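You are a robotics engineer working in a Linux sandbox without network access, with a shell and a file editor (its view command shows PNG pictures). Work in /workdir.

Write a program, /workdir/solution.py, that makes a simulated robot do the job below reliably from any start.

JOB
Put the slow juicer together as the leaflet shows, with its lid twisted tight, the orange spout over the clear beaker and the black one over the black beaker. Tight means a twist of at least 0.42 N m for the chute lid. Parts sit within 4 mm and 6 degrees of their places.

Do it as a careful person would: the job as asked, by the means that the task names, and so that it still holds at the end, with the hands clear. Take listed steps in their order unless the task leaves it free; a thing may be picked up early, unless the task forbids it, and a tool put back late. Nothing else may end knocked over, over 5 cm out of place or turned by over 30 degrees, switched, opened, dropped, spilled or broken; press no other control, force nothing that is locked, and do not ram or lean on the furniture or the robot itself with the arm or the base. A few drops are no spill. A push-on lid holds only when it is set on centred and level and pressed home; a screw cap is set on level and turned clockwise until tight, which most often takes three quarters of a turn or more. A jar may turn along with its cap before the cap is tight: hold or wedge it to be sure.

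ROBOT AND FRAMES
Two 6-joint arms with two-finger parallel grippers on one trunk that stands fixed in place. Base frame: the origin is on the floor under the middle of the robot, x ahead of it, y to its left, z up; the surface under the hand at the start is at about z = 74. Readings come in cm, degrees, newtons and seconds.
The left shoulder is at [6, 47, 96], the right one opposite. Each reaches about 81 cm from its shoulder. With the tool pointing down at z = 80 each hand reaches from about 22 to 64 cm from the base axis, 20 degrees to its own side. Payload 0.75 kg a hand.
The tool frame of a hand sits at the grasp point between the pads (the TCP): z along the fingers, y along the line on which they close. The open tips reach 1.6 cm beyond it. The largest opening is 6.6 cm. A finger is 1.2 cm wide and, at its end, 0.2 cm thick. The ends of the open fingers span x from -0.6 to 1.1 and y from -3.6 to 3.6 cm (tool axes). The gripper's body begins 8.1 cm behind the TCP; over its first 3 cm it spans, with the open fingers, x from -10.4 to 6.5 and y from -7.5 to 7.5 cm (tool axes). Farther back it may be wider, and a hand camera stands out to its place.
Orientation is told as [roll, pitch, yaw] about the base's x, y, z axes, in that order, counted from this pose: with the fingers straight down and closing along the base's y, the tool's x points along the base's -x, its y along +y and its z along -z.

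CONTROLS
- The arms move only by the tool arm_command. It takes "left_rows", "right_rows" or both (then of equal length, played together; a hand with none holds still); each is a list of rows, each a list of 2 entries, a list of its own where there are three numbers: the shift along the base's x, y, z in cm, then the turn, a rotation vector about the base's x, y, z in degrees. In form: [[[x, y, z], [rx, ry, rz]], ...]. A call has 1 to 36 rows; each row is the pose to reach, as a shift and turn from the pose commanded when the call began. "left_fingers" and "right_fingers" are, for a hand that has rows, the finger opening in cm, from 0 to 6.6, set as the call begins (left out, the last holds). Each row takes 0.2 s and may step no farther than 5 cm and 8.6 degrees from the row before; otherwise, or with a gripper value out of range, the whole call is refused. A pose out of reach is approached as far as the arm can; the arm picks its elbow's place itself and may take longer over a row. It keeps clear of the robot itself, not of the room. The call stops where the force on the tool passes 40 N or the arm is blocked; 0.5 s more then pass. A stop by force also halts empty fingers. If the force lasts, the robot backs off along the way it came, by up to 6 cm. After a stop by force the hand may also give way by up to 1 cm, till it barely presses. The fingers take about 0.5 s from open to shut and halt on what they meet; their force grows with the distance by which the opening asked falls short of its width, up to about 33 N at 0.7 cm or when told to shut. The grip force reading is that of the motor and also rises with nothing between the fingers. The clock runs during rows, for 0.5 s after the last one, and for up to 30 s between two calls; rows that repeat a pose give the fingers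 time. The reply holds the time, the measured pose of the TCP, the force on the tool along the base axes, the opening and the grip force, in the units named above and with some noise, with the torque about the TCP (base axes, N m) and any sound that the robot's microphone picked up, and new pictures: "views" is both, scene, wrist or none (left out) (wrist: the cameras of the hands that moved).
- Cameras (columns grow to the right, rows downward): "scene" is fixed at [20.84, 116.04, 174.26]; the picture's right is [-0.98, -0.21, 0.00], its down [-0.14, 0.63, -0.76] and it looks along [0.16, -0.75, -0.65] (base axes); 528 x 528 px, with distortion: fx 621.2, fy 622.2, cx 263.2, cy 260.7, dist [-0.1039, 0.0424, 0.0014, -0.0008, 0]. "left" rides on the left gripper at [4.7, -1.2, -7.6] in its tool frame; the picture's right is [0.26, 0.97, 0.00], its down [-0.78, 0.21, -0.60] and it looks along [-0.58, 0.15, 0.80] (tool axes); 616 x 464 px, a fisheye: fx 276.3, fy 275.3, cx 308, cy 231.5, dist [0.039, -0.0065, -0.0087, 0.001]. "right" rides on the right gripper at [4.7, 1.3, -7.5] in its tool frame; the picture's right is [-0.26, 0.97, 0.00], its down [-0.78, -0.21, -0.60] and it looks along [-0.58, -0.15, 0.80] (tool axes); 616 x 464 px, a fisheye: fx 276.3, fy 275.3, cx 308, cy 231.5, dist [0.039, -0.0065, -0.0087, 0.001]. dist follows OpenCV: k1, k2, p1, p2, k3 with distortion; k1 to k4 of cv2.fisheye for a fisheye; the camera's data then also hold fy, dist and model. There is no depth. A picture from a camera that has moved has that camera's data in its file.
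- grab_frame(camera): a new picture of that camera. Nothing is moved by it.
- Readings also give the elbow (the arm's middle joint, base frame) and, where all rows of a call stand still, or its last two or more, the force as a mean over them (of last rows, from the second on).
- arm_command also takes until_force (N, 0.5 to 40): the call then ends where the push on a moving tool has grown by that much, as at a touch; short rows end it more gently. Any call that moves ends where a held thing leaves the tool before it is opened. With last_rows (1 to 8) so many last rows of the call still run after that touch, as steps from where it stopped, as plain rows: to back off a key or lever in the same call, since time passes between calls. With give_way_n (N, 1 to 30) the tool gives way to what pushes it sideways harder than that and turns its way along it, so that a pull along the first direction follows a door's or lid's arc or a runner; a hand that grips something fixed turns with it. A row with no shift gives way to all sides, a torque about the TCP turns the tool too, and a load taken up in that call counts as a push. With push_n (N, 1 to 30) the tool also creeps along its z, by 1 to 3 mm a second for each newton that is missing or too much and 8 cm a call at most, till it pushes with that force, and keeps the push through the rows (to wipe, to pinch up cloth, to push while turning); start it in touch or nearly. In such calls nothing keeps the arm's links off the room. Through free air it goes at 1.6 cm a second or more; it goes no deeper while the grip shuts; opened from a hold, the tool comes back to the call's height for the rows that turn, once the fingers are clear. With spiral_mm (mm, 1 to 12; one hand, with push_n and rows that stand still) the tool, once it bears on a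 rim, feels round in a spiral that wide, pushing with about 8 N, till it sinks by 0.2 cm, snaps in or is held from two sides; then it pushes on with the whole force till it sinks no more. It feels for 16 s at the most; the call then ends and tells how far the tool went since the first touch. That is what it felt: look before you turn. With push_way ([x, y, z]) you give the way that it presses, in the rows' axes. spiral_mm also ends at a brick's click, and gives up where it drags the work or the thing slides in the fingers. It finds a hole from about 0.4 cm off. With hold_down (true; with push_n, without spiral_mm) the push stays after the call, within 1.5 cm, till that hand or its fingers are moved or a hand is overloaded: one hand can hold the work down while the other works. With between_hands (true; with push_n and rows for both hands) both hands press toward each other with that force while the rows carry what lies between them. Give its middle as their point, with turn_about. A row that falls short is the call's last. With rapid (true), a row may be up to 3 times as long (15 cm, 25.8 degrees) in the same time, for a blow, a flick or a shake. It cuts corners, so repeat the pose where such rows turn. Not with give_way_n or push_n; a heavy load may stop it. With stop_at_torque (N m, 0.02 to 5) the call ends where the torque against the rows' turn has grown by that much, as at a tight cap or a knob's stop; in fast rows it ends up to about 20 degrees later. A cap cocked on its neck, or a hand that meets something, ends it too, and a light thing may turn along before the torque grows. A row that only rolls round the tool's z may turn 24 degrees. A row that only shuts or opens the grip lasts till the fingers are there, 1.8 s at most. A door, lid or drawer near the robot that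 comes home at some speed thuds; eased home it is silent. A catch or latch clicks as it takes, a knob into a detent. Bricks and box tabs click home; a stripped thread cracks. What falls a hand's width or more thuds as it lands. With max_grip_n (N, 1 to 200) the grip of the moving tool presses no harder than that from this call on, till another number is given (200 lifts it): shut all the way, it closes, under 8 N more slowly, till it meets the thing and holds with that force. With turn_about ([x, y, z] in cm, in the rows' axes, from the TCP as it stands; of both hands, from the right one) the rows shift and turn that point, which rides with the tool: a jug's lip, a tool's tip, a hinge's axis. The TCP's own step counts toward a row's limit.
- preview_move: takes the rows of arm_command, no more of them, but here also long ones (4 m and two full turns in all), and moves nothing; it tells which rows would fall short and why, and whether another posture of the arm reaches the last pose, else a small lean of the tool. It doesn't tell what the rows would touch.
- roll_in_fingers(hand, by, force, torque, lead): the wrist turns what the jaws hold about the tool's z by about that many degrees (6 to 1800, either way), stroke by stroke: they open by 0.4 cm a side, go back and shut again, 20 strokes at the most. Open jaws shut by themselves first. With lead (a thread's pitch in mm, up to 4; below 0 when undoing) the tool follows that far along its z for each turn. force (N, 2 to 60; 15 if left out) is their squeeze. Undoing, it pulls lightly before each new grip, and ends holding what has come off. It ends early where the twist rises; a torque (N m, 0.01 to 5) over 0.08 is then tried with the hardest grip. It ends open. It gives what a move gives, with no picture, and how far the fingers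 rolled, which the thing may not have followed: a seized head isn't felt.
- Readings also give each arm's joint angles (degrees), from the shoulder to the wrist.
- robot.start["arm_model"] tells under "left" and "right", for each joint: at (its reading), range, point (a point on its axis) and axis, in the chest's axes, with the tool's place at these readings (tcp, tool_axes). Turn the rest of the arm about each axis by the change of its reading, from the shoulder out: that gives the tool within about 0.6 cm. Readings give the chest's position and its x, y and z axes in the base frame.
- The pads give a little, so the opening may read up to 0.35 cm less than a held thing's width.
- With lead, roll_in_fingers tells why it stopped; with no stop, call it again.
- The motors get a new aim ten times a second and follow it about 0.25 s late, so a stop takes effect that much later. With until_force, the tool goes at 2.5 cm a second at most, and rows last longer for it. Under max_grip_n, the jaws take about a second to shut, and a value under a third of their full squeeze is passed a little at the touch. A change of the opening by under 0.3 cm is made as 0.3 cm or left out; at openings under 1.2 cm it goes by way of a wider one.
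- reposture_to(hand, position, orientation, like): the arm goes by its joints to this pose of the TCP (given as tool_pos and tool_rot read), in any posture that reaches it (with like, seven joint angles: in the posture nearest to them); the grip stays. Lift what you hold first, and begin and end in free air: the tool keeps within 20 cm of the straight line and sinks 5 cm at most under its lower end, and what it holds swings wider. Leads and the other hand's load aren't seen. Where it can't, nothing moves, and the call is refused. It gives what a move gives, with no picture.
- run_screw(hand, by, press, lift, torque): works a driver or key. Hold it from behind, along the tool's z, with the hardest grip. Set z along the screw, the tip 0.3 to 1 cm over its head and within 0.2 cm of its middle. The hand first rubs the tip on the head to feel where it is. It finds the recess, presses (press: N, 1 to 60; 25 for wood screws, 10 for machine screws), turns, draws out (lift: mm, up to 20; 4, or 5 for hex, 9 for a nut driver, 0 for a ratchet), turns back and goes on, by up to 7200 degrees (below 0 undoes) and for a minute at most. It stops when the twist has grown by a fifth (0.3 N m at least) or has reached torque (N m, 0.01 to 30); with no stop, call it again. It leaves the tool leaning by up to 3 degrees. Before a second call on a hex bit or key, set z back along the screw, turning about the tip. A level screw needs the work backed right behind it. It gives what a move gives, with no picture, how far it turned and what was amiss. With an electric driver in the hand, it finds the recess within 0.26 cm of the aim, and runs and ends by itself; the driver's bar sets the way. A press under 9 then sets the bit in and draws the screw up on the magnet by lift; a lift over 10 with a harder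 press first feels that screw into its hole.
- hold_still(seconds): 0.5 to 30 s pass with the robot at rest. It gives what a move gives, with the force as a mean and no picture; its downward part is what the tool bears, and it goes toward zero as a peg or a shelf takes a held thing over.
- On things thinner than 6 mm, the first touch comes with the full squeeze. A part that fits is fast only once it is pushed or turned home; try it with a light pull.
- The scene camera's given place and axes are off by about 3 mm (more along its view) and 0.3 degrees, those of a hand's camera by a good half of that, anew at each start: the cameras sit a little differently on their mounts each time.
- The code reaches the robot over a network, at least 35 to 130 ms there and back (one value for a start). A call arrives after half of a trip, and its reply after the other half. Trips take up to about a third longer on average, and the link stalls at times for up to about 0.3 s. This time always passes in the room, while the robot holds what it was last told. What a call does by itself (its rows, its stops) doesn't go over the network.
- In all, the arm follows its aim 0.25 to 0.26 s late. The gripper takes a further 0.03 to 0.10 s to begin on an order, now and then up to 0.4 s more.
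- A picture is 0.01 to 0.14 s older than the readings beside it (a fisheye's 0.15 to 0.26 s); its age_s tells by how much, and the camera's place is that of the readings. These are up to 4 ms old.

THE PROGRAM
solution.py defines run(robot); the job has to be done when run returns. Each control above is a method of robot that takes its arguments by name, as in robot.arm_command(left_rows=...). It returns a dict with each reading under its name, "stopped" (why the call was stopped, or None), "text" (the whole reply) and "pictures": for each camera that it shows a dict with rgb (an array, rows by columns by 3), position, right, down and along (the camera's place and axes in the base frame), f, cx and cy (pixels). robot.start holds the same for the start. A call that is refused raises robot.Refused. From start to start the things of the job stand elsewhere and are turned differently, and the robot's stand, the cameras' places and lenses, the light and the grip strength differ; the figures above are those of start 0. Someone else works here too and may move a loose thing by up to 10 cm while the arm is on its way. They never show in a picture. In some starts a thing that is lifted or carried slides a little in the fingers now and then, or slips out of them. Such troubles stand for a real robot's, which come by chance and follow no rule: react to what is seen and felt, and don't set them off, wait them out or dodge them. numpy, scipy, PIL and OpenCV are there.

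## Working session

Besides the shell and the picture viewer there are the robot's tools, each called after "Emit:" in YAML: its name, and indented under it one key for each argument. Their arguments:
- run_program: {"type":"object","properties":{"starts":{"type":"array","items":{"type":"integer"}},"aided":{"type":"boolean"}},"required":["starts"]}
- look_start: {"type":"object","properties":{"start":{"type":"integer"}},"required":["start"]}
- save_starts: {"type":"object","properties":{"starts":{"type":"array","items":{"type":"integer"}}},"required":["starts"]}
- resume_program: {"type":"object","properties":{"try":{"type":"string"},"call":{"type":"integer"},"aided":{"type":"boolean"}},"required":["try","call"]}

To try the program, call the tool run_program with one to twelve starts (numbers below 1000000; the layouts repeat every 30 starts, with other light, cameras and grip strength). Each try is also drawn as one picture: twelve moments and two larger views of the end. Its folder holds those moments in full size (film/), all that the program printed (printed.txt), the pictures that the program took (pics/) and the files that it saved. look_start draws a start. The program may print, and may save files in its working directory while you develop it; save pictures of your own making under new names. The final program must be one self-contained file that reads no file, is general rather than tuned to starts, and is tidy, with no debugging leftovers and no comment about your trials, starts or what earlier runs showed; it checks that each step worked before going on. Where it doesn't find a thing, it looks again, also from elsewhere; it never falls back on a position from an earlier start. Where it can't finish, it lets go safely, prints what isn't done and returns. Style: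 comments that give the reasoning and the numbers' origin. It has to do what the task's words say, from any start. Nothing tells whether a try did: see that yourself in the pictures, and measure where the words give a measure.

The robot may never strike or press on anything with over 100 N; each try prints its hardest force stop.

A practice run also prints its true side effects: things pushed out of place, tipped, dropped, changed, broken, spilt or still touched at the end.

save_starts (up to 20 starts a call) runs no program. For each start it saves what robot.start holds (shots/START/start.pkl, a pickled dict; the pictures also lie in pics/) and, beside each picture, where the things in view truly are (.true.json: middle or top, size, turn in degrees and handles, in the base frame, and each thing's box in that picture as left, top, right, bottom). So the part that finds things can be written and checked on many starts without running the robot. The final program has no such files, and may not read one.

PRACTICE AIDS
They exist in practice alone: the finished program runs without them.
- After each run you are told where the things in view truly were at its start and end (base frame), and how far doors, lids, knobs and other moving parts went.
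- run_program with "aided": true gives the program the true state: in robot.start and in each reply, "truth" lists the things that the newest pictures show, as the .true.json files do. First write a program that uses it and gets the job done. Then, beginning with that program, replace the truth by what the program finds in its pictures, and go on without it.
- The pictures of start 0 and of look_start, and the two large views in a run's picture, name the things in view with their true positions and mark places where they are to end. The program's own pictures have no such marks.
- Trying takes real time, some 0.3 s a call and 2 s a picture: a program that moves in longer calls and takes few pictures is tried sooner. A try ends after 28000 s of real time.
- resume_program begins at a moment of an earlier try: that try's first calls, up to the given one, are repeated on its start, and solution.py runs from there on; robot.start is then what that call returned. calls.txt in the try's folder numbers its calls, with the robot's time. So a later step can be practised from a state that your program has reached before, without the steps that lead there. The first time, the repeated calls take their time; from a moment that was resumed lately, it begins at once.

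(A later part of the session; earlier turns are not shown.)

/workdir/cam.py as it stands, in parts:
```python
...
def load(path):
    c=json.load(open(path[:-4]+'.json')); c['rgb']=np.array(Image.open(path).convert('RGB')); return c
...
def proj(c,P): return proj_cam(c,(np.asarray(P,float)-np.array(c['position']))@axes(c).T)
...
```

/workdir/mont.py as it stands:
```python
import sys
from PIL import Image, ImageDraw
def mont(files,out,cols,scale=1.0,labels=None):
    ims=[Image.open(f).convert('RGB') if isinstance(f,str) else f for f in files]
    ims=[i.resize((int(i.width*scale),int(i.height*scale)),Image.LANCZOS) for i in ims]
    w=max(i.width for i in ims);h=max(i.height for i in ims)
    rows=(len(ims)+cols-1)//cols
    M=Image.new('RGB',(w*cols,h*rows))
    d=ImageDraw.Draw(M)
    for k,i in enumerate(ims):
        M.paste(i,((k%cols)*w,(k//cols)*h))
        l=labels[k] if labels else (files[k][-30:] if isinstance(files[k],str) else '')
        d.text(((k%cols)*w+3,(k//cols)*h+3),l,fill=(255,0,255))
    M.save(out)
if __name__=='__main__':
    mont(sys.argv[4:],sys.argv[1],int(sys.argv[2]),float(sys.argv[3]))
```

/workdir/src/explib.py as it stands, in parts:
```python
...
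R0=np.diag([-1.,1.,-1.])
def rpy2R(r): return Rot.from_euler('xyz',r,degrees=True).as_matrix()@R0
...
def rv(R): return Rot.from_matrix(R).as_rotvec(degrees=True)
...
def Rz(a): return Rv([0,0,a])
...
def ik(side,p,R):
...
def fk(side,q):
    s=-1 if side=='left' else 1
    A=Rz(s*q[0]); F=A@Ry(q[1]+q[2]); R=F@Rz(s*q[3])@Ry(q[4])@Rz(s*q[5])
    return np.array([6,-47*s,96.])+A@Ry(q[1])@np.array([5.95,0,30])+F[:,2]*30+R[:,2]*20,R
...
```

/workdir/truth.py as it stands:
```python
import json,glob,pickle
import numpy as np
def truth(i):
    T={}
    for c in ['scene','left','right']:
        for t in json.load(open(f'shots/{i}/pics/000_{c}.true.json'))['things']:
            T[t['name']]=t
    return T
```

View /workdir/v/m.png

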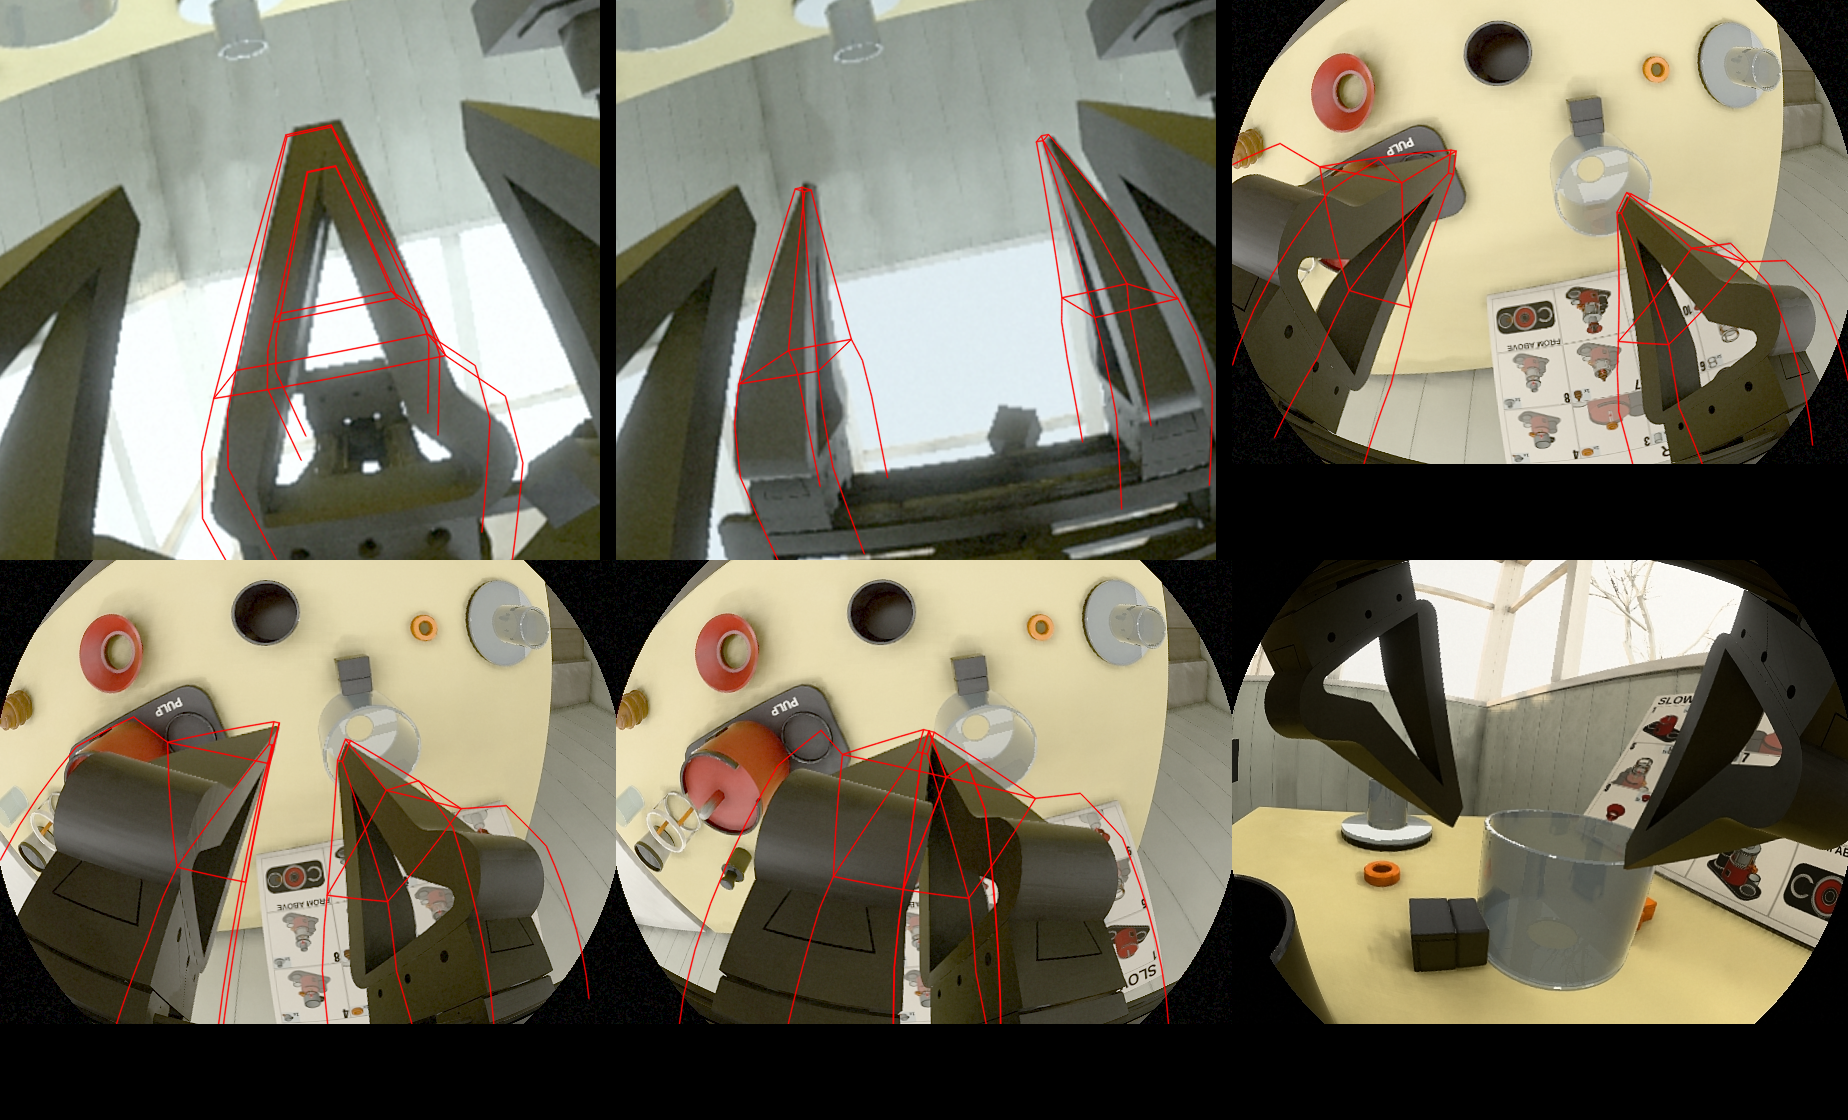

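```bash
cd /workdir
cat > fric.py <<'E'
import pickle,numpy as np,sys
sys.path.insert(0,'src')
from explib import *
np.set_printoptions(precision=2,suppress=True,linewidth=200,floatmode='fixed')
def jac(side,q):
    p,R=fk(side,q);J=[]
    for j in range(6):
        d=np.zeros(6);d[j]=1e-3;p2,R2=fk(side,q+d);J.append(np.r_[(p2-p)/100,np.radians(rv(R2@R.T))]/np.radians(1e-3))
    return np.array(J)
def grav(side,q):
    # lever arms (m) of elbow, wrist, gripper about joints 2,3,4,5
    p,R=fk(side,q);a=np.radians(q);e=.0595*np.cos(a[1])+.3*np.sin(a[1]);f=.3*np.sin(a[1]+a[2]);J=jac(side,q);g=-J[:,2]
    return e,f,g
for run,sel in (('006_start0',lambda i,s:True),('004_start15',lambda i,s:i<5),('005_start15',lambda i,s:i<8)):
  L=pickle.load(open('runs/%s/log.pkl'%run,'rb'))
  for side in ('left','right'):
    E=[];Tq=[];G=[];Q=[];Jinv=[]
    for i,l in enumerate(L):
        if l['side']!=side or not sel(i,side): continue
        r=l['rep'];R=rpy2R(r[side+'_tool_rot']);q=ik(side,r[side+'_tool_pos'],R)
        cR=l['cR']@rpy2R(L[0]['rep'][side+'_tool_rot'] if 0 else pickle.load(open('shots/%s/start.pkl'%run.split('start')[1],'rb'))[side+'_tool_rot']).T@R0
        qc=ik(side,l['cp'],cR); J=jac(side,q)
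        E.append(qc-q);Tq.append(J@np.r_[r[side+'_wrist_force'],r[side+'_torque']]);Q.append(q);G.append(grav(side,q));Jinv.append(np.degrees(np.linalg.inv(J.T))[:,:3]/100)
    if len(E)<4: continue
    E=np.array(E);Tq=np.array(Tq);Q=np.array(Q)
    print(run,side,len(E))
    for j in range(6):
        X=np.c_[Tq[:,j],np.ones(len(E))]
        if j==1: X=np.c_[X,[g[2][1] for g in G]]
        if j==2: X=np.c_[X,[g[2][2] for g in G]]
        if j in(3,4): X=np.c_[X,[g[2][j] for g in G]]
        c=np.linalg.lstsq(X,E[:,j],rcond=None)[0]
        print('  j',j+1,'coef',c,'resid %.2f'%np.std(E[:,j]-X@c),'tau pct',np.percentile(Tq[:,j],[2,15,50,85,98]))
    if run[:3]=='006' and side=='left':
        for k in list(range(1,19))+list(range(41,60,2)): print(np.round(Q[k]),E[k],Tq[k])
E
python3 fric.py
```

```text
006_start0 left 63
  j 1 coef [-0.16  0.06] resid 0.18 tau pct [-0.87 -0.42  0.05  0.72  1.46]
  j 2 coef [-0.07 -0.15 -0.67] resid 0.53 tau pct [-0.57 -0.16  0.49  1.06  1.81]
  j 3 coef [-0.12  2.83 -5.92] resid 0.35 tau pct [-2.70 -2.40  0.84  2.70  3.59]
  j 4 coef [ -0.49  -0.17 -24.27] resid 0.45 tau pct [-0.24 -0.16 -0.01  0.16  0.32]
  j 5 coef [-0.02 -1.85  0.93] resid 0.29 tau pct [-1.82 -1.53  0.25  1.57  2.41]
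  j 6 coef [-1.90  0.66] resid 0.71 tau pct [-0.14 -0.08 -0.02  0.10  0.17]
[52.00  6.00 93.00  4.00 78.00  2.00] [ 0.07 -0.31  0.88 -0.04 -1.90  0.36] [-0.45  0.59  2.39 -0.45  1.31 -0.07]
[49.00  5.00 95.00  2.00 76.00 -1.00] [-0.17 -1.24  1.61 -0.36 -2.17 -0.00] [ 0.13  0.15 -2.58  0.28 -1.83  0.13]
[46.00  3.00 98.00 -1.00 73.00 -4.00] [-0.17 -1.02  1.29 -0.37 -2.03 -0.09] [ 0.15 -0.52 -2.72  0.20 -1.54  0.09]
[49.00  4.00 97.00  1.00 75.00 -1.00] [ 0.24  0.29  0.08 -0.02 -1.38  0.73] [-0.17  0.73  2.55 -0.23  1.32 -0.11]
[49.00  4.00 96.00  1.00 75.00 -1.00] [-0.08 -0.00  0.57  0.00 -1.88  0.33] [ 0.00  0.58  1.71  0.02  0.92 -0.02]
[48.00  4.00 97.00  1.00 75.00 -1.00] [-0.12 -0.11  0.79 -0.30 -2.10  0.17] [0.39 0.21 2.11 0.24 1.34 0.04]
[48.00  4.00 96.00  1.00 75.00 -2.00] [-0.14 -0.36  1.13 -0.33 -2.00  0.18] [ 0.07 -0.17 -0.95  0.11 -0.47  0.06]
[48.00  4.00 96.00  0.00 74.00 -2.00] [-0.32 -0.60  1.42 -0.12 -2.03 -0.14] [-0.05 -0.21 -1.52  0.16 -0.85  0.13]
[47.00  4.00 97.00  0.00 74.00 -2.00] [-0.17 -0.76  1.51 -0.25 -2.06 -0.04] [-0.18 -0.55 -2.11  0.04 -1.11  0.11]
[47.00  4.00 97.00 -0.00 74.00 -2.00] [-0.12 -0.99  1.40 -0.37 -2.03 -0.05] [ 0.45 -0.14 -1.73  0.37 -1.15  0.12]
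[47.00  4.00 97.00 -0.00 73.00 -3.00] [-0.14 -0.98  1.34 -0.34 -1.76  0.33] [ 0.31  0.04 -2.50  0.34 -1.66  0.13]
[47.00  4.00 97.00 -1.00 74.00 -3.00] [ 0.16 -0.73  1.03 -0.03 -1.90  0.63] [-0.16  0.43 -0.05 -0.15 -0.33 -0.05]
[47.00  4.00 97.00 -0.00 74.00 -2.00] [ 0.26 -0.50  0.72  0.13 -1.72  0.28] [-0.24  1.00  0.97 -0.25  0.08 -0.11]
[47.00  4.00 97.00 -0.00 74.00 -2.00] [ 0.20 -0.32  0.56  0.05 -1.85  0.33] [-0.01  1.43  2.72 -0.12  1.08 -0.08]
[48.00  4.00 97.00  0.00 74.00 -2.00] [ 0.17 -0.10  0.43  0.16 -1.74  0.46] [-0.02  1.25  2.65 -0.14  1.12 -0.10]
[48.00  4.00 97.00  1.00 75.00 -2.00] [ 0.29 -0.03  0.67 -0.14 -1.87  0.55] [ 0.13  0.39  2.57  0.06  1.52 -0.06]
[48.00  4.00 96.00  1.00 75.00 -1.00] [ 0.16  0.04  0.67  0.20 -1.91  0.41] [-0.32  0.43  1.68 -0.21  0.87 -0.06]
[49.00  4.00 96.00  1.00 75.00 -1.00] [ 0.28  0.01  0.74  0.20 -2.04  0.61] [ 0.11  0.52  2.49 -0.09  1.37 -0.13]
[48.00 29.00 82.00  4.00 30.00 -4.00] [ 0.14  0.30 -0.47  0.04 -1.44  0.36] [-0.59  0.92  3.20 -0.16  1.69 -0.04]
[50.00 25.00 89.00  2.00 28.00 -2.00] [ 0.13 -1.00  0.39  0.08 -1.79  0.23] [-0.35  0.39 -2.63 -0.04 -1.52 -0.02]
[50.00 28.00 84.00  2.00 29.00 -1.00] [ 0.24  0.30 -0.43 -0.13 -1.48  0.51] [ 0.00  0.48  2.54 -0.05  1.37 -0.04]
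[51.00 24.00 85.00  1.00 32.00  1.00] [ 0.01 -1.39  0.87 -0.02 -1.58  0.15] [ 0.38  1.06 -1.97  0.09 -1.50  0.05]
[52.00 28.00 80.00 -1.00 35.00  3.00] [ 0.21 -1.36  0.28 -0.64 -2.00  1.25] [-0.68  2.78  1.72 -0.18  0.40 -0.06]
[46.00 27.00 80.00  6.00 34.00 -7.00] [-0.15 -1.11  0.43  0.30 -1.71 -0.23] [-0.35  0.50 -2.60 -0.04 -1.77 -0.02]
[ 52.00  20.00 102.00 -28.00  12.00  34.00] [-0.28 -0.69  0.31 -3.39 -1.50  3.25] [ 1.40  1.34 -1.48  0.05 -0.91  0.02]
[ 41.00  37.00  76.00  44.00  35.00 -60.00] [-0.13  0.10 -0.17  1.51 -1.18 -1.37] [ 1.63 -0.53  1.95 -0.07  1.52  0.03]
[48.00 39.00 58.00 -1.00 68.00  9.00] [-0.23 -0.06  0.02  0.10 -1.38  0.22] [0.25 1.58 3.72 0.09 2.59 0.06]
[ 58.00  34.00  77.00 -28.00  44.00  51.00] [ 0.26 -1.13  0.25 -0.80 -1.04  1.34] [ 0.82  0.41 -2.41 -0.14 -1.76 -0.03]
006_start0 right 64
  j 1 coef [-0.29  0.04] resid 0.23 tau pct [-0.88 -0.46 -0.10  0.34  0.74]
  j 2 coef [-0.31 -0.61  0.43] resid 0.53 tau pct [-1.17 -0.21  0.45  0.96  2.42]
  j 3 coef [-0.19  2.21 -5.61] resid 0.23 tau pct [-2.49 -2.12  0.58  2.56  3.14]
  j 4 coef [ -0.06  -0.15 -30.31] resid 0.48 tau pct [-0.36 -0.23 -0.04  0.20  0.30]
  j 5 coef [ 0.07 -1.25 -0.86] resid 0.30 tau pct [-1.55 -1.34  0.12  1.42  1.81]
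  j 6 coef [-3.11  0.07] resid 0.88 tau pct [-0.15 -0.11 -0.00  0.09  0.13]
004_start15 left 5
  j 1 coef [-0.08 -0.17] resid 0.05 tau pct [-1.50 -1.07 -0.07  0.37  0.51]
  j 2 coef [-0.61 -4.88  7.54] resid 0.21 tau pct [-1.17 -0.57  0.06  0.65  1.10]
  j 3 coef [-0.23  4.36 -8.62] resid 0.24 tau pct [-2.35 -1.57  2.58  2.86  3.20]
  j 4 coef [  3.96  -0.35 -15.16] resid 0.06 tau pct [-0.14 -0.02  0.08  0.12  0.14]
  j 5 coef [ 0.10 -2.00  3.44] resid 0.11 tau pct [-1.48 -0.72  1.48  2.06  2.48]
  j 6 coef [-4.24  1.09] resid 0.69 tau pct [-0.05 -0.04 -0.03  0.07  0.14]
005_start15 left 8
  j 1 coef [-0.58  0.00] resid 0.19 tau pct [-0.47 -0.16  0.10  0.35  0.37]
  j 2 coef [-0.24  2.52 -6.69] resid 0.41 tau pct [-1.30 -0.81 -0.05  0.67  1.02]
  j 3 coef [-0.19  0.46 -0.35] resid 0.32 tau pct [-2.43 -1.71 -0.45  2.16  2.77]
  j 4 coef [ 0.70  0.09 16.91] resid 0.10 tau pct [-0.27 -0.14  0.03  0.18  0.19]
  j 5 coef [ 0.17 -1.53 -9.51] resid 0.30 tau pct [-1.13 -0.74  0.11  1.16  1.62]
  j 6 coef [-5.89  0.25] resid 0.18 tau pct [-0.07  0.01  0.06  0.07  0.08]
```

```bash
cd /workdir; cat > fric.py <<'E'
import pickle,numpy as np,sys
sys.path.insert(0,'src')
from explib import *
from scipy.optimize import least_squares
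np.set_printoptions(precision=2,suppress=True,linewidth=200,floatmode='fixed')
def lever(side,q):
    p,R=fk(side,q);a=np.radians(q);s=-1 if side=='left' else 1
    e=.0595*np.cos(a[1])+.3*np.sin(a[1]);f=.3*np.sin(a[1]+a[2]);z=Rz(s*q[0]).T@R[:,2]
    return e,f,.2*z[0]
for run,sel in (('006_start0',lambda i,s:True),('004_start15',lambda i,s:i<5),('005_start15',lambda i,s:i<8)):
  L=pickle.load(open('runs/%s/log.pkl'%run,'rb')); st=pickle.load(open('shots/%s/start.pkl'%run.split('start')[1],'rb'))
  for side in ('left','right'):
    D=[];qp=ik(side,st[side+'_tool_pos'],rpy2R(st[side+'_tool_rot']))
    for i,l in enumerate(L):
        if l['side']!=side or not sel(i,side): continue
        r=l['rep'];q=ik(side,r[side+'_tool_pos'],rpy2R(r[side+'_tool_rot']))
        D.append((q,np.where(abs(q-qp)>.6,np.sign(q-qp),0),l['cp'],l['cR']@rpy2R(st[side+'_tool_rot']).T@R0,lever(side,q)));qp=q
    if len(D)<4: continue
    def res(x,flat=True):
        r=[]
        for q,s,cp,cR,(e,f,g) in D:
            sag=np.array([0,x[9]*(e+.6*f+.25*g),x[10]*(f+.4*g),0,x[11]*g,0])
            r.append((ik(side,cp+x[:3],cR)-q-s*x[3:9]+sag)*(s!=0))
        return np.r_[np.ravel(r),(x-x0)*.1] if flat else np.array(r)
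    x0=np.r_[0,0,.5,.2,.65,.45,.2,.2,.2,2,2,0.]
    x=least_squares(res,x0).x; r=res(x,False)
    print(run,side,len(D),'dp',x[:3],'d',x[3:9],'k',x[9:],'rms',np.sqrt((r**2).sum(0)/(r!=0).sum(0)))
E
python3 fric.py
python3 -c "
from cam import *
from mont import *
from truth import truth
ims=[]
for i in (9,11,7):
    c=load('shots/%d/pics/000_scene.png'%i); im=(255*(c['rgb']/255.)**.6).astype(np.uint8); b=truth(i)['slow juicer base']['centre']
    def line(p,q,col):
        cv2.polylines(im,[(proj(c,np.linspace(p,q,30))*16).astype(np.int32)],False,col,1,cv2.LINE_AA,4)
    for x in (10,15,20): line([x,-60,83.3],[x,60,83.3],(255,0,0))
    for x in (-20,-25,35): line([b[0]+x,b[1]-60,74],[b[0]+x,b[1]+60,74],(0,0,255))
    for y in (-60,60): line([b[0]-25,b[1]+y,74],[b[0]+35,b[1]+y,74],(0,0,255))
    ims.append(Image.fromarray(im))
mont(ims,'v/m.png',3,1.2)
"
```

```text
006_start0 left 63 dp [0.13 0.03 0.86] d [0.18 0.62 0.32 0.14 0.08 0.18] k [2.49 2.10 2.38] rms [0.14 0.22 0.29 0.29 0.26 0.43]
006_start0 right 64 dp [-0.04 -0.16  0.83] d [0.26 0.70 0.42 0.23 0.09 0.27] k [3.92 1.40 0.74] rms [0.17 0.21 0.18 0.34 0.25 0.47]
004_start15 left 5 dp [-0.27 -0.06  1.20] d [ 0.01  0.73  0.46  0.33 -0.04  0.15] k [ 4.65  1.18 -1.22] rms [0.09 0.26 0.10 0.27 0.09 0.17]
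005_start15 left 8 dp [-0.21  0.07  0.70] d [0.41 0.37 0.40 0.00 0.23 0.16] k [3.54 0.62 3.11] rms [0.13 0.41 0.52 0.20 0.25 0.28]
```

View /workdir/v/m.png

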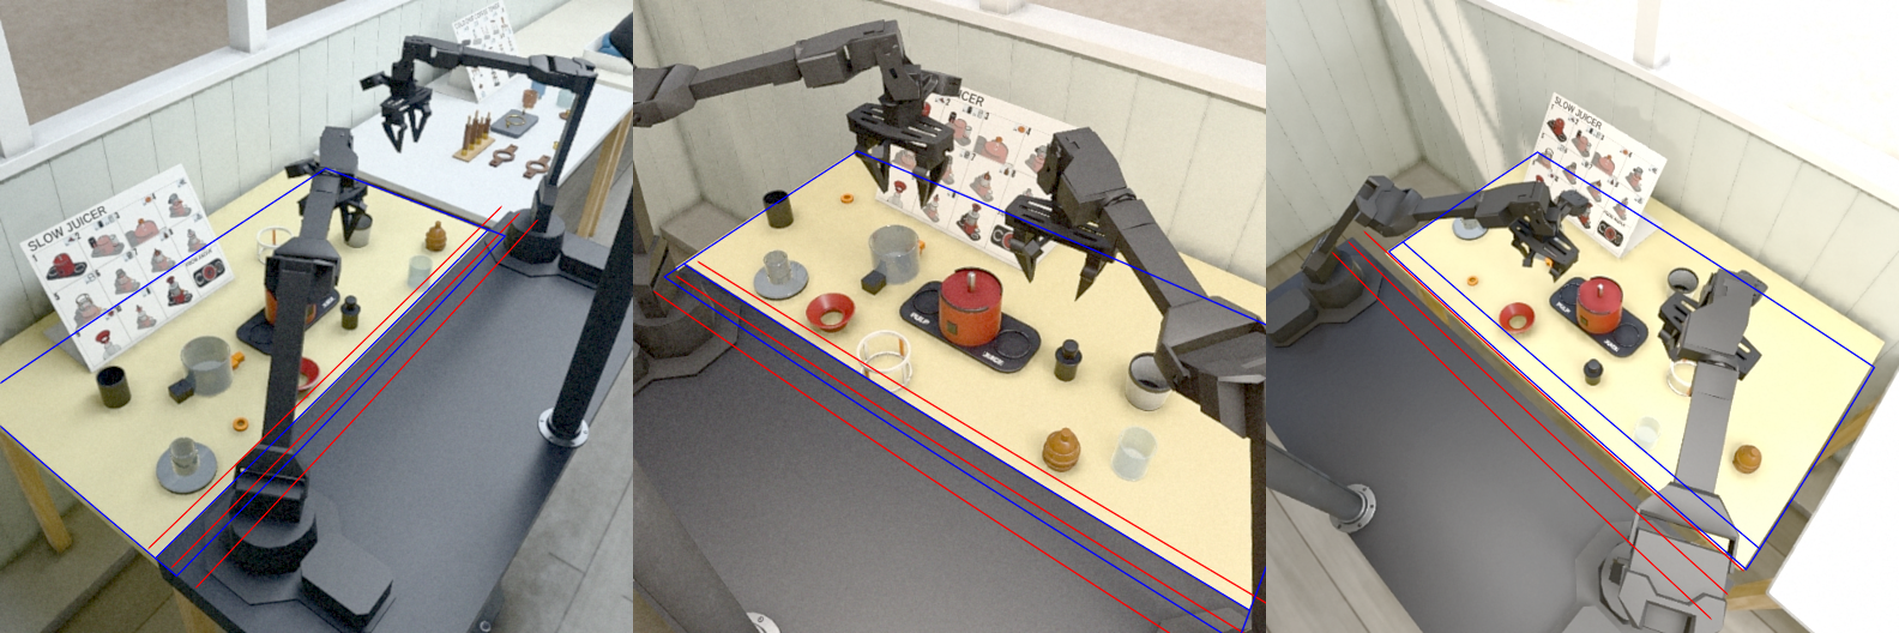

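```bash
cd /workdir
cat > src/a_geom.py <<'E'
"""Puts the slow juicer together as its leaflet shows.

Units are cm, degrees and newtons; poses are 4 x 4 matrices in the base frame.
"""
import itertools

import cv2
import numpy as np
from scipy.ndimage import maximum_filter
from scipy.spatial.transform import Rotation


# ---------------------------------------------------------------- geometry

UP = np.array([0.0, 0.0, 1.0])
TOOL_DOWN = np.diag([-1.0, 1.0, -1.0])  # the tool's axes at roll = pitch = yaw = 0


def turn(vector):
    """Matrix of a rotation vector."""
    return cv2.Rodrigues(np.radians(np.asarray(vector, float)))[0]


def turn_of(matrix):
    """Rotation vector of a matrix."""
    return Rotation.from_matrix(matrix[:3, :3]).as_rotvec(degrees=True)


def about_y(angle):
    c, s = np.cos(np.radians(angle)), np.sin(np.radians(angle))
    return np.array([[c, 0, s], [0, 1, 0], [-s, 0, c]])


def about_z(angle):
    c, s = np.cos(np.radians(angle)), np.sin(np.radians(angle))
    return np.array([[c, -s, 0], [s, c, 0], [0, 0, 1]])


def pose(position=(0, 0, 0), axes=None):
    result = np.eye(4)
    result[:3, 3] = position
    if axes is not None:
        result[:3, :3] = axes
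    return result


def inverse(t):
    return pose(-t[:3, :3].T @ t[:3, 3], t[:3, :3].T)


def nudge(step):
    """Pose of a small step: three shifts, then a rotation vector."""
    return pose(step[:3], turn(step[3:]))


def step_of(t):
    return np.r_[t[:3, 3], turn_of(t)]


def shifted(t, shift):
    return pose(t[:3, 3] + shift, t[:3, :3])


def apply(t, points):
    return np.asarray(points, float) @ t[:3, :3].T + t[:3, 3]


def unit(v):
    return v / (np.linalg.norm(v, axis=-1, keepdims=True) + 1e-12)


def heading(v):
    return np.degrees(np.arctan2(v[1], v[0]))


def toward(angle):
    return about_z(angle)[:, 0]


def wrap(angle):
    return (angle + 180) % 360 - 180


def lean(t):
    """Angle between a pose's z axis and the vertical."""
    return np.degrees(np.arccos(np.clip(t[2, 2], -1, 1)))


def tool_axes(azimuth, tilt):
    """Fingers tilted from straight down towards an azimuth, closing along a level line."""
    return about_z(azimuth) @ about_y(-tilt) @ TOOL_DOWN


class Trouble(Exception):
    """A step did not work; the message says which."""

E
cat > src/b_arm.py <<'E'

# ---------------------------------------------------------------- the arms

# Links as robot.start["arm_model"] gives them with all joints at zero.
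UPPER_ARM = np.array([5.95, 0.0, 30.0])
FOREARM = 30.0
HAND = 20.0
JOINTS = [0, 1, 3, 4, 5, 6]  # the third of the seven readings is a fixed joint
# A joint stands still until its command leads it by this much (half the play that shows
# in the readings when it reverses).
STICKING = np.array([0.22, 0.65, 0.40, 0.18, 0.10, 0.20])
OPEN = 6.6


class Arm:
    """One arm in terms of its readings: kinematics, and rows that allow for friction."""

    def __init__(self, robot, side):
        self.robot, self.side = robot, side
        self.sign = -1 if side == "left" else 1  # the arms' roll joints are mirrored
        model = robot.start["arm_model"][side]
        self.shoulder = np.add(model["point"][1], robot.start["chest position"])
        self.limits = np.array(model["range"])[JOINTS]
        self.lag = np.zeros(6)
        self.read(robot.start)
        picture = robot.start["pictures"][side]
        self.mount = inverse(self.forward(self.q)) @ camera_pose(picture)

    def read(self, reply):
        """Takes the joints from the tool's pose, which is read more finely than they are."""
        axes = Rotation.from_euler("xyz", reply[self.side + "_tool_rot"], degrees=True)
        tool = pose(reply[self.side + "_tool_pos"], axes.as_matrix() @ TOOL_DOWN)
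        coarse = np.array(reply[self.side + "_joint angles"])[JOINTS]
        fine = self.backward(tool)
        self.q = fine if fine is not None and np.abs(fine - coarse).max() < 2 else coarse
        self.width = reply[self.side + "_width"]
        self.force = np.array(reply[self.side + "_wrist_force"])
        self.torque = np.array(reply[self.side + "_torque"])

    def links(self, q):
        """Elbow, wrist and the tool's axes."""
        swing = about_z(self.sign * q[0])
        elbow = self.shoulder + swing @ about_y(q[1]) @ UPPER_ARM
        fore = swing @ about_y(q[1] + q[2])
        axes = fore @ about_z(self.sign * q[3]) @ about_y(q[4]) @ about_z(self.sign * q[5])
        return elbow, elbow + FOREARM * fore[:, 2], axes

    def forward(self, q):
        _, wrist, axes = self.links(q)
        return pose(wrist + HAND * axes[:, 2], axes)

    def backward(self, tool):
        """Joints for a pose, elbow up and wrist bent down as at the start; None if too far."""
        wrist = tool[:3, 3] - HAND * tool[:3, 2] - self.shoulder
        upper, reach = np.linalg.norm(UPPER_ARM), np.linalg.norm(wrist)
        if not 5 < reach < upper + FOREARM:
            return None
        crank = np.degrees(np.arctan2(UPPER_ARM[0], UPPER_ARM[2]))
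        bend = np.degrees(np.arccos((reach**2 - upper**2 - FOREARM**2) / (2 * upper * FOREARM)))
        rise = np.degrees(np.arccos((reach**2 + upper**2 - FOREARM**2) / (2 * upper * reach)))
        pitch = np.degrees(np.arctan2(np.hypot(wrist[0], wrist[1]), wrist[2])) - rise - crank
        m = (about_z(heading(wrist)) @ about_y(pitch + bend + crank)).T @ tool[:3, :3]
        return np.array([self.sign * heading(wrist), pitch, bend + crank,
                         self.sign * heading(m[:2, 2]), lean(m),
                         self.sign * heading([-m[2, 0], m[2, 1]])])

    def room(self, q):
        """Degrees left to the nearest limit. The arm is stretched at an elbow of 11, and
        the wrist's two rolls fall into one line at a bend of 0: both count as limits."""
        if q is None:
            return -90.0
        return min((q - self.limits[:, 0]).min() - 3, (self.limits[:, 1] - q).min() - 3,
                   q[2] - 26, 160 - q[2], q[4] - 10, 125 - abs(q[3]))

    @staticmethod
    def levers(q):
        """Level lever arms (m) with which the arm's weight loads its three pitch joints."""
        a = np.radians(q)
        upper = 0.0595 * np.cos(a[1]) + 0.3 * np.sin(a[1])
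        fore = 0.3 * np.sin(a[1] + a[2])
        hand = 0.2 * (np.sin(a[1] + a[2]) * np.cos(a[4])
                      + np.cos(a[1] + a[2]) * np.sin(a[4]) * np.cos(a[3]))
        return np.array([0, upper + 0.6 * fore + 0.25 * hand, fore + 0.4 * hand, 0, hand, 0])

    def command(self, q, lag):
        """The command that holds the joints at q: they sag by some degrees per m of lever."""
        return q + lag - self.levers(q) * [0, 3.3, 1.5, 0, 1.5, 0]

    def rows(self, path, lead):
        """Rows along a path of joints; each joint's command leads it across its play."""
        begin = self.forward(self.command(self.q, self.lag))
        lag, before, rows = self.lag, self.q, []
        for q in path:
            aim = np.sign(q - before) * STICKING
            lag = lag + (aim - lag) * lead * np.minimum(np.abs(q - before) / 0.08, 1)
            end = self.forward(self.command(q, lag))
            rows.append([(end[:3, 3] - begin[:3, 3]).tolist(),
                         turn_of(end[:3, :3] @ begin[:3, :3].T).tolist()])
            before = q
        return rows, lag

    def follow(self, path, fingers=None, lead=1.0, **options):
        """Plays a path of joints, a row each, and gives the last reply."""
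        for first in range(0, len(path), 36):
            part = path[first:first + 36]
            rows, lag = self.rows(part, lead)
            call = {self.side + "_rows": rows}
            if fingers is not None:
                call[self.side + "_fingers"] = float(fingers)
            reply = self.robot.arm_command(**call, **options)
            self.read(reply)
            # A joint that stayed behind has taken up that much more of its play.
            self.lag = np.clip(lag + part[-1] - self.q, -STICKING, STICKING)
            moved = np.abs(part[-1] - self.q) < 0.5 * np.abs(part[-1] - part[0])
            self.lag[moved] = lag[moved]
            if reply["stopped"]:
                self.lag = np.zeros(6)
                break
        return reply

E
cat > src/c_cam.py <<'E'

def camera_pose(picture):
    u, _, vt = np.linalg.svd(np.array([picture["right"], picture["down"], picture["along"]]).T)
    return pose(picture["position"], u @ vt)
E
cat > src/e2.py <<'E'
import pickle
LOG=[]
def jmove(a,T,hold=0,**kw):
    q=a.backward(T); assert a.room(q)>-5,(q,)
    n=int(max(np.abs(q-a.q).max()/4.5,np.linalg.norm(a.forward(a.q)[:3,3]-T[:3,3])/2.8,np.linalg.norm(turn_of(T[:3,:3]@a.forward(a.q)[:3,:3].T))/5))+1
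    return a.follow([a.q+(q-a.q)*k/n for k in range(1,n+1)]+[q]*hold,**kw)
def snap(a,tag):
    r=a.robot.grab_frame(camera=a.side); LOG.append(dict(tag=tag,side=a.side,q=a.q.copy(),width=a.width,rep=r))
def run(robot):
    np.set_printoptions(precision=2,suppress=True,floatmode='fixed')
    L,R=Arm(robot,'left'),Arm(robot,'right')
    try: body(robot,L,R)
    finally: pickle.dump((robot.start,LOG),open('log.pkl','wb'))
def body(robot,L,R):
    for a in (L,R):
        s=-a.sign
        for p,az,tilt in (([33,s*18+5,106],-s*25,5),([36,s*38+5,106],0,0),([50,s*30+5,106],-s*5,12)):
            jmove(a,pose(p,tool_axes(az,tilt)),hold=1); snap(a,'survey')
        jmove(a,pose([34,s*45,104],tool_axes(0,0)))
    T={t['name']:np.array(t['centre']) for t in robot.start['truth']}
    def look(a,target,az,tilt,dist,below,tag):
        Q=tool_axes(az,tilt); e=np.radians(tilt+36-below); d=toward(az)*np.sin(e)-UP*np.cos(e)
        P=pose(target-d*dist-Q@a.mount[:3,3],Q)
        jmove(a,pose(P[:3,3]*[1,1,0]+[0,0,94],Q)); jmove(a,P,hold=1); snap(a,tag); jmove(a,pose(P[:3,3]*[1,1,0]+[0,0,94],Q))
    look(L,T['juicing chamber'],-80,45,18,15,'juicing chamber')
    look(L,T['chute lid'],-70,50,15,12,'chute lid')
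    rng=np.random.default_rng(0)
    P=pose([46,2,98],tool_axes(-45,40)); jmove(L,P)
    for k in range(6):
        P2=shifted(P,rng.uniform(-1,1,3)*(2 if k<3 else .3)); out=[]
        jmove(L,P2)
        for i in range(5):
            out.append(L.forward(L.q)[:3,3]-P2[:3,3]); L.follow([L.backward(P2)],lead=.6)
        print('settle',*out)
        if k%3==2:
            for i in range(1,7):
                P3=shifted(P2,-UP*.6*i); L.follow([L.backward(P3)],lead=.8); print('  down',L.forward(L.q)[:3,3]-P3[:3,3],turn_of(L.forward(L.q)[:3,:3]@P3[:3,:3].T),L.force)
    jmove(L,pose([34,45,104],tool_axes(0,0)))
    look(R,T['feed funnel'],100,55,14,10,'feed funnel')
    look(R,T['food pusher'],85,55,14,8,'food pusher')
    look(R,T['auger'],110,55,13,8,'auger')
    look(R,T['auger'],-20,50,13,10,'auger')
    look(R,T['wiper cage'],60,40,16,20,'wiper cage')
E
cat src/a_geom.py src/b_arm.py src/c_cam.py src/e2.py > solution.py
```

```text
(no output)
```

Emit:
run_program:
  starts: [0]
  aided: true

```text
start 0: the program ran to its end; ended at 136 s after 94 calls; force stops 1, the hardest at 47 N; side effects: none; picture: runs/008_start0/film.png
truly, at the start (base frame, cm): juice beaker middle [43.9, -38.0, 77.3], turned 17.0 degrees; pulp beaker middle [38.3, 21.1, 77.3], turned 124.0 degrees; shaft seal middle [43.5, 36.8, 74.5], turned -70.0 degrees; juicing chamber middle [53.6, 26.9, 77.7], turned -5.0 degrees; wiper cage middle [51.3, -25.1, 77.2], turned -90.0 degrees; strainer cone middle [54.9, -39.1, 77.4], turned 152.0 degrees; auger middle [31.1, -19.7, 77.8], turned 73.0 degrees; feed funnel middle [34.5, 3.1, 75.7], turned 175.0 degrees; food pusher middle [63.9, -18.2, 77.9], turned 125.0 degrees; chute lid middle [44.0, 48.0, 77.3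], turned 119.0 degrees; slow juicer base middle [48.0, -2.0, 80.7], turned -90.0 degrees
truly, at the end (base frame, cm): juice beaker middle [43.9, -38.0, 77.3], turned 17.0 degrees; pulp beaker middle [38.3, 21.1, 77.3], turned 124.0 degrees; shaft seal middle [43.5, 36.8, 74.5], turned -70.0 degrees; juicing chamber middle [53.6, 26.9, 77.7], turned -5.0 degrees; wiper cage middle [51.3, -25.1, 77.2], turned -90.0 degrees; strainer cone middle [54.9, -39.1, 77.4], turned 152.0 degrees; auger middle [31.1, -19.7, 77.8], turned 73.0 degrees; feed funnel middle [34.5, 3.1, 75.7], turned 175.0 degrees; food pusher middle [63.9, -18.2, 77.9], turned 125.0 degrees; chute lid middle [44.0, 48.0, 77.3], turned 119.0 degrees; slow juicer base middle [48.0, -2.0, 80.7], turned -90.0 degrees
settle [-0.02  0.04  0.05] [ 0.12 -0.07  0.09] [ 0.11 -0.04  0.09] [ 0.08 -0.09  0.08] [ 0.00 -0.06 -0.04]
settle [ 0.26  0.06 -0.05] [-0.01  0.10 -0.04] [-0.22  0.09 -0.06] [-0.03  0.06  0.11] [-0.02  0.04  0.12]
settle [-0.13  0.12 -0.15] [ 0.07 -0.10  0.04] [ 0.02 -0.03 -0.01] [-0.03  0.04 -0.06] [ 0.14 -0.08  0.13]
  down [-0.03 -0.02  0.15] [-0.20 -0.09  0.24] [ 1.60 -1.40  3.40]
  down [-0.09 -0.13 -0.04] [-0.05  0.05 -0.16] [-0.70  0.80  1.50]
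  down [-0.09 -0.10  0.03] [ 0.00 -0.00 -0.40] [ 0.50 -2.00  3.00]
  down [-0.04  0.03 -0.04] [-0.07 -0.07 -0.30] [ 1.10 -0.40  3.20]
  down [ 0.13  0.13 -0.08] [ 0.30 -0.02  0.29] [ 2.10 -0.10  3.30]
  down [ 0.06  0.05 -0.13] [ 0.36 -0.08  0.36] [ 2.00 -0.40  3.60]
settle [-0.20 -0.10 -0.31] [-0.19 -0.27 -0.01] [ 0.04 -0.08  0.25] [0.11 0.00 0.20] [ 0.10  0.18 -0.01]
settle [-0.23  0.03 -0.16] [-0.10 -0.13  0.07] [ 0.07 -0.15  0.10] [ 0.10 -0.06  0.03] [ 0.03 -0.01 -0.07]
settle [-0.02  0.10 -0.10] [0.04 0.04 0.12] [-0.19  0.00 -0.03] [-0.27  0.05  0.06] [ 0.04 -0.07  0.28]
  down [0.07 0.03 0.14] [-0.04  0.18  0.37] [ 1.20 -1.20  2.90]
  down [-0.03 -0.05  0.04] [-0.23  0.09  0.01] [ 0.80 -1.50  3.50]
  down [-0.06 -0.03 -0.04] [-0.16  0.16  0.01] [ 0.70 -1.90  3.60]
  down [ 0.04  0.13 -0.17] [ 0.32 -0.33 -0.01] [ 0.10 -0.50  4.20]
  down [ 0.00  0.08 -0.06] [0.27 0.16 0.16] [0.90 0.00 1.60]
  down [-0.02 -0.03 -0.03] [ 0.02  0.12 -0.06] [ 2.20 -0.90  2.50]
```

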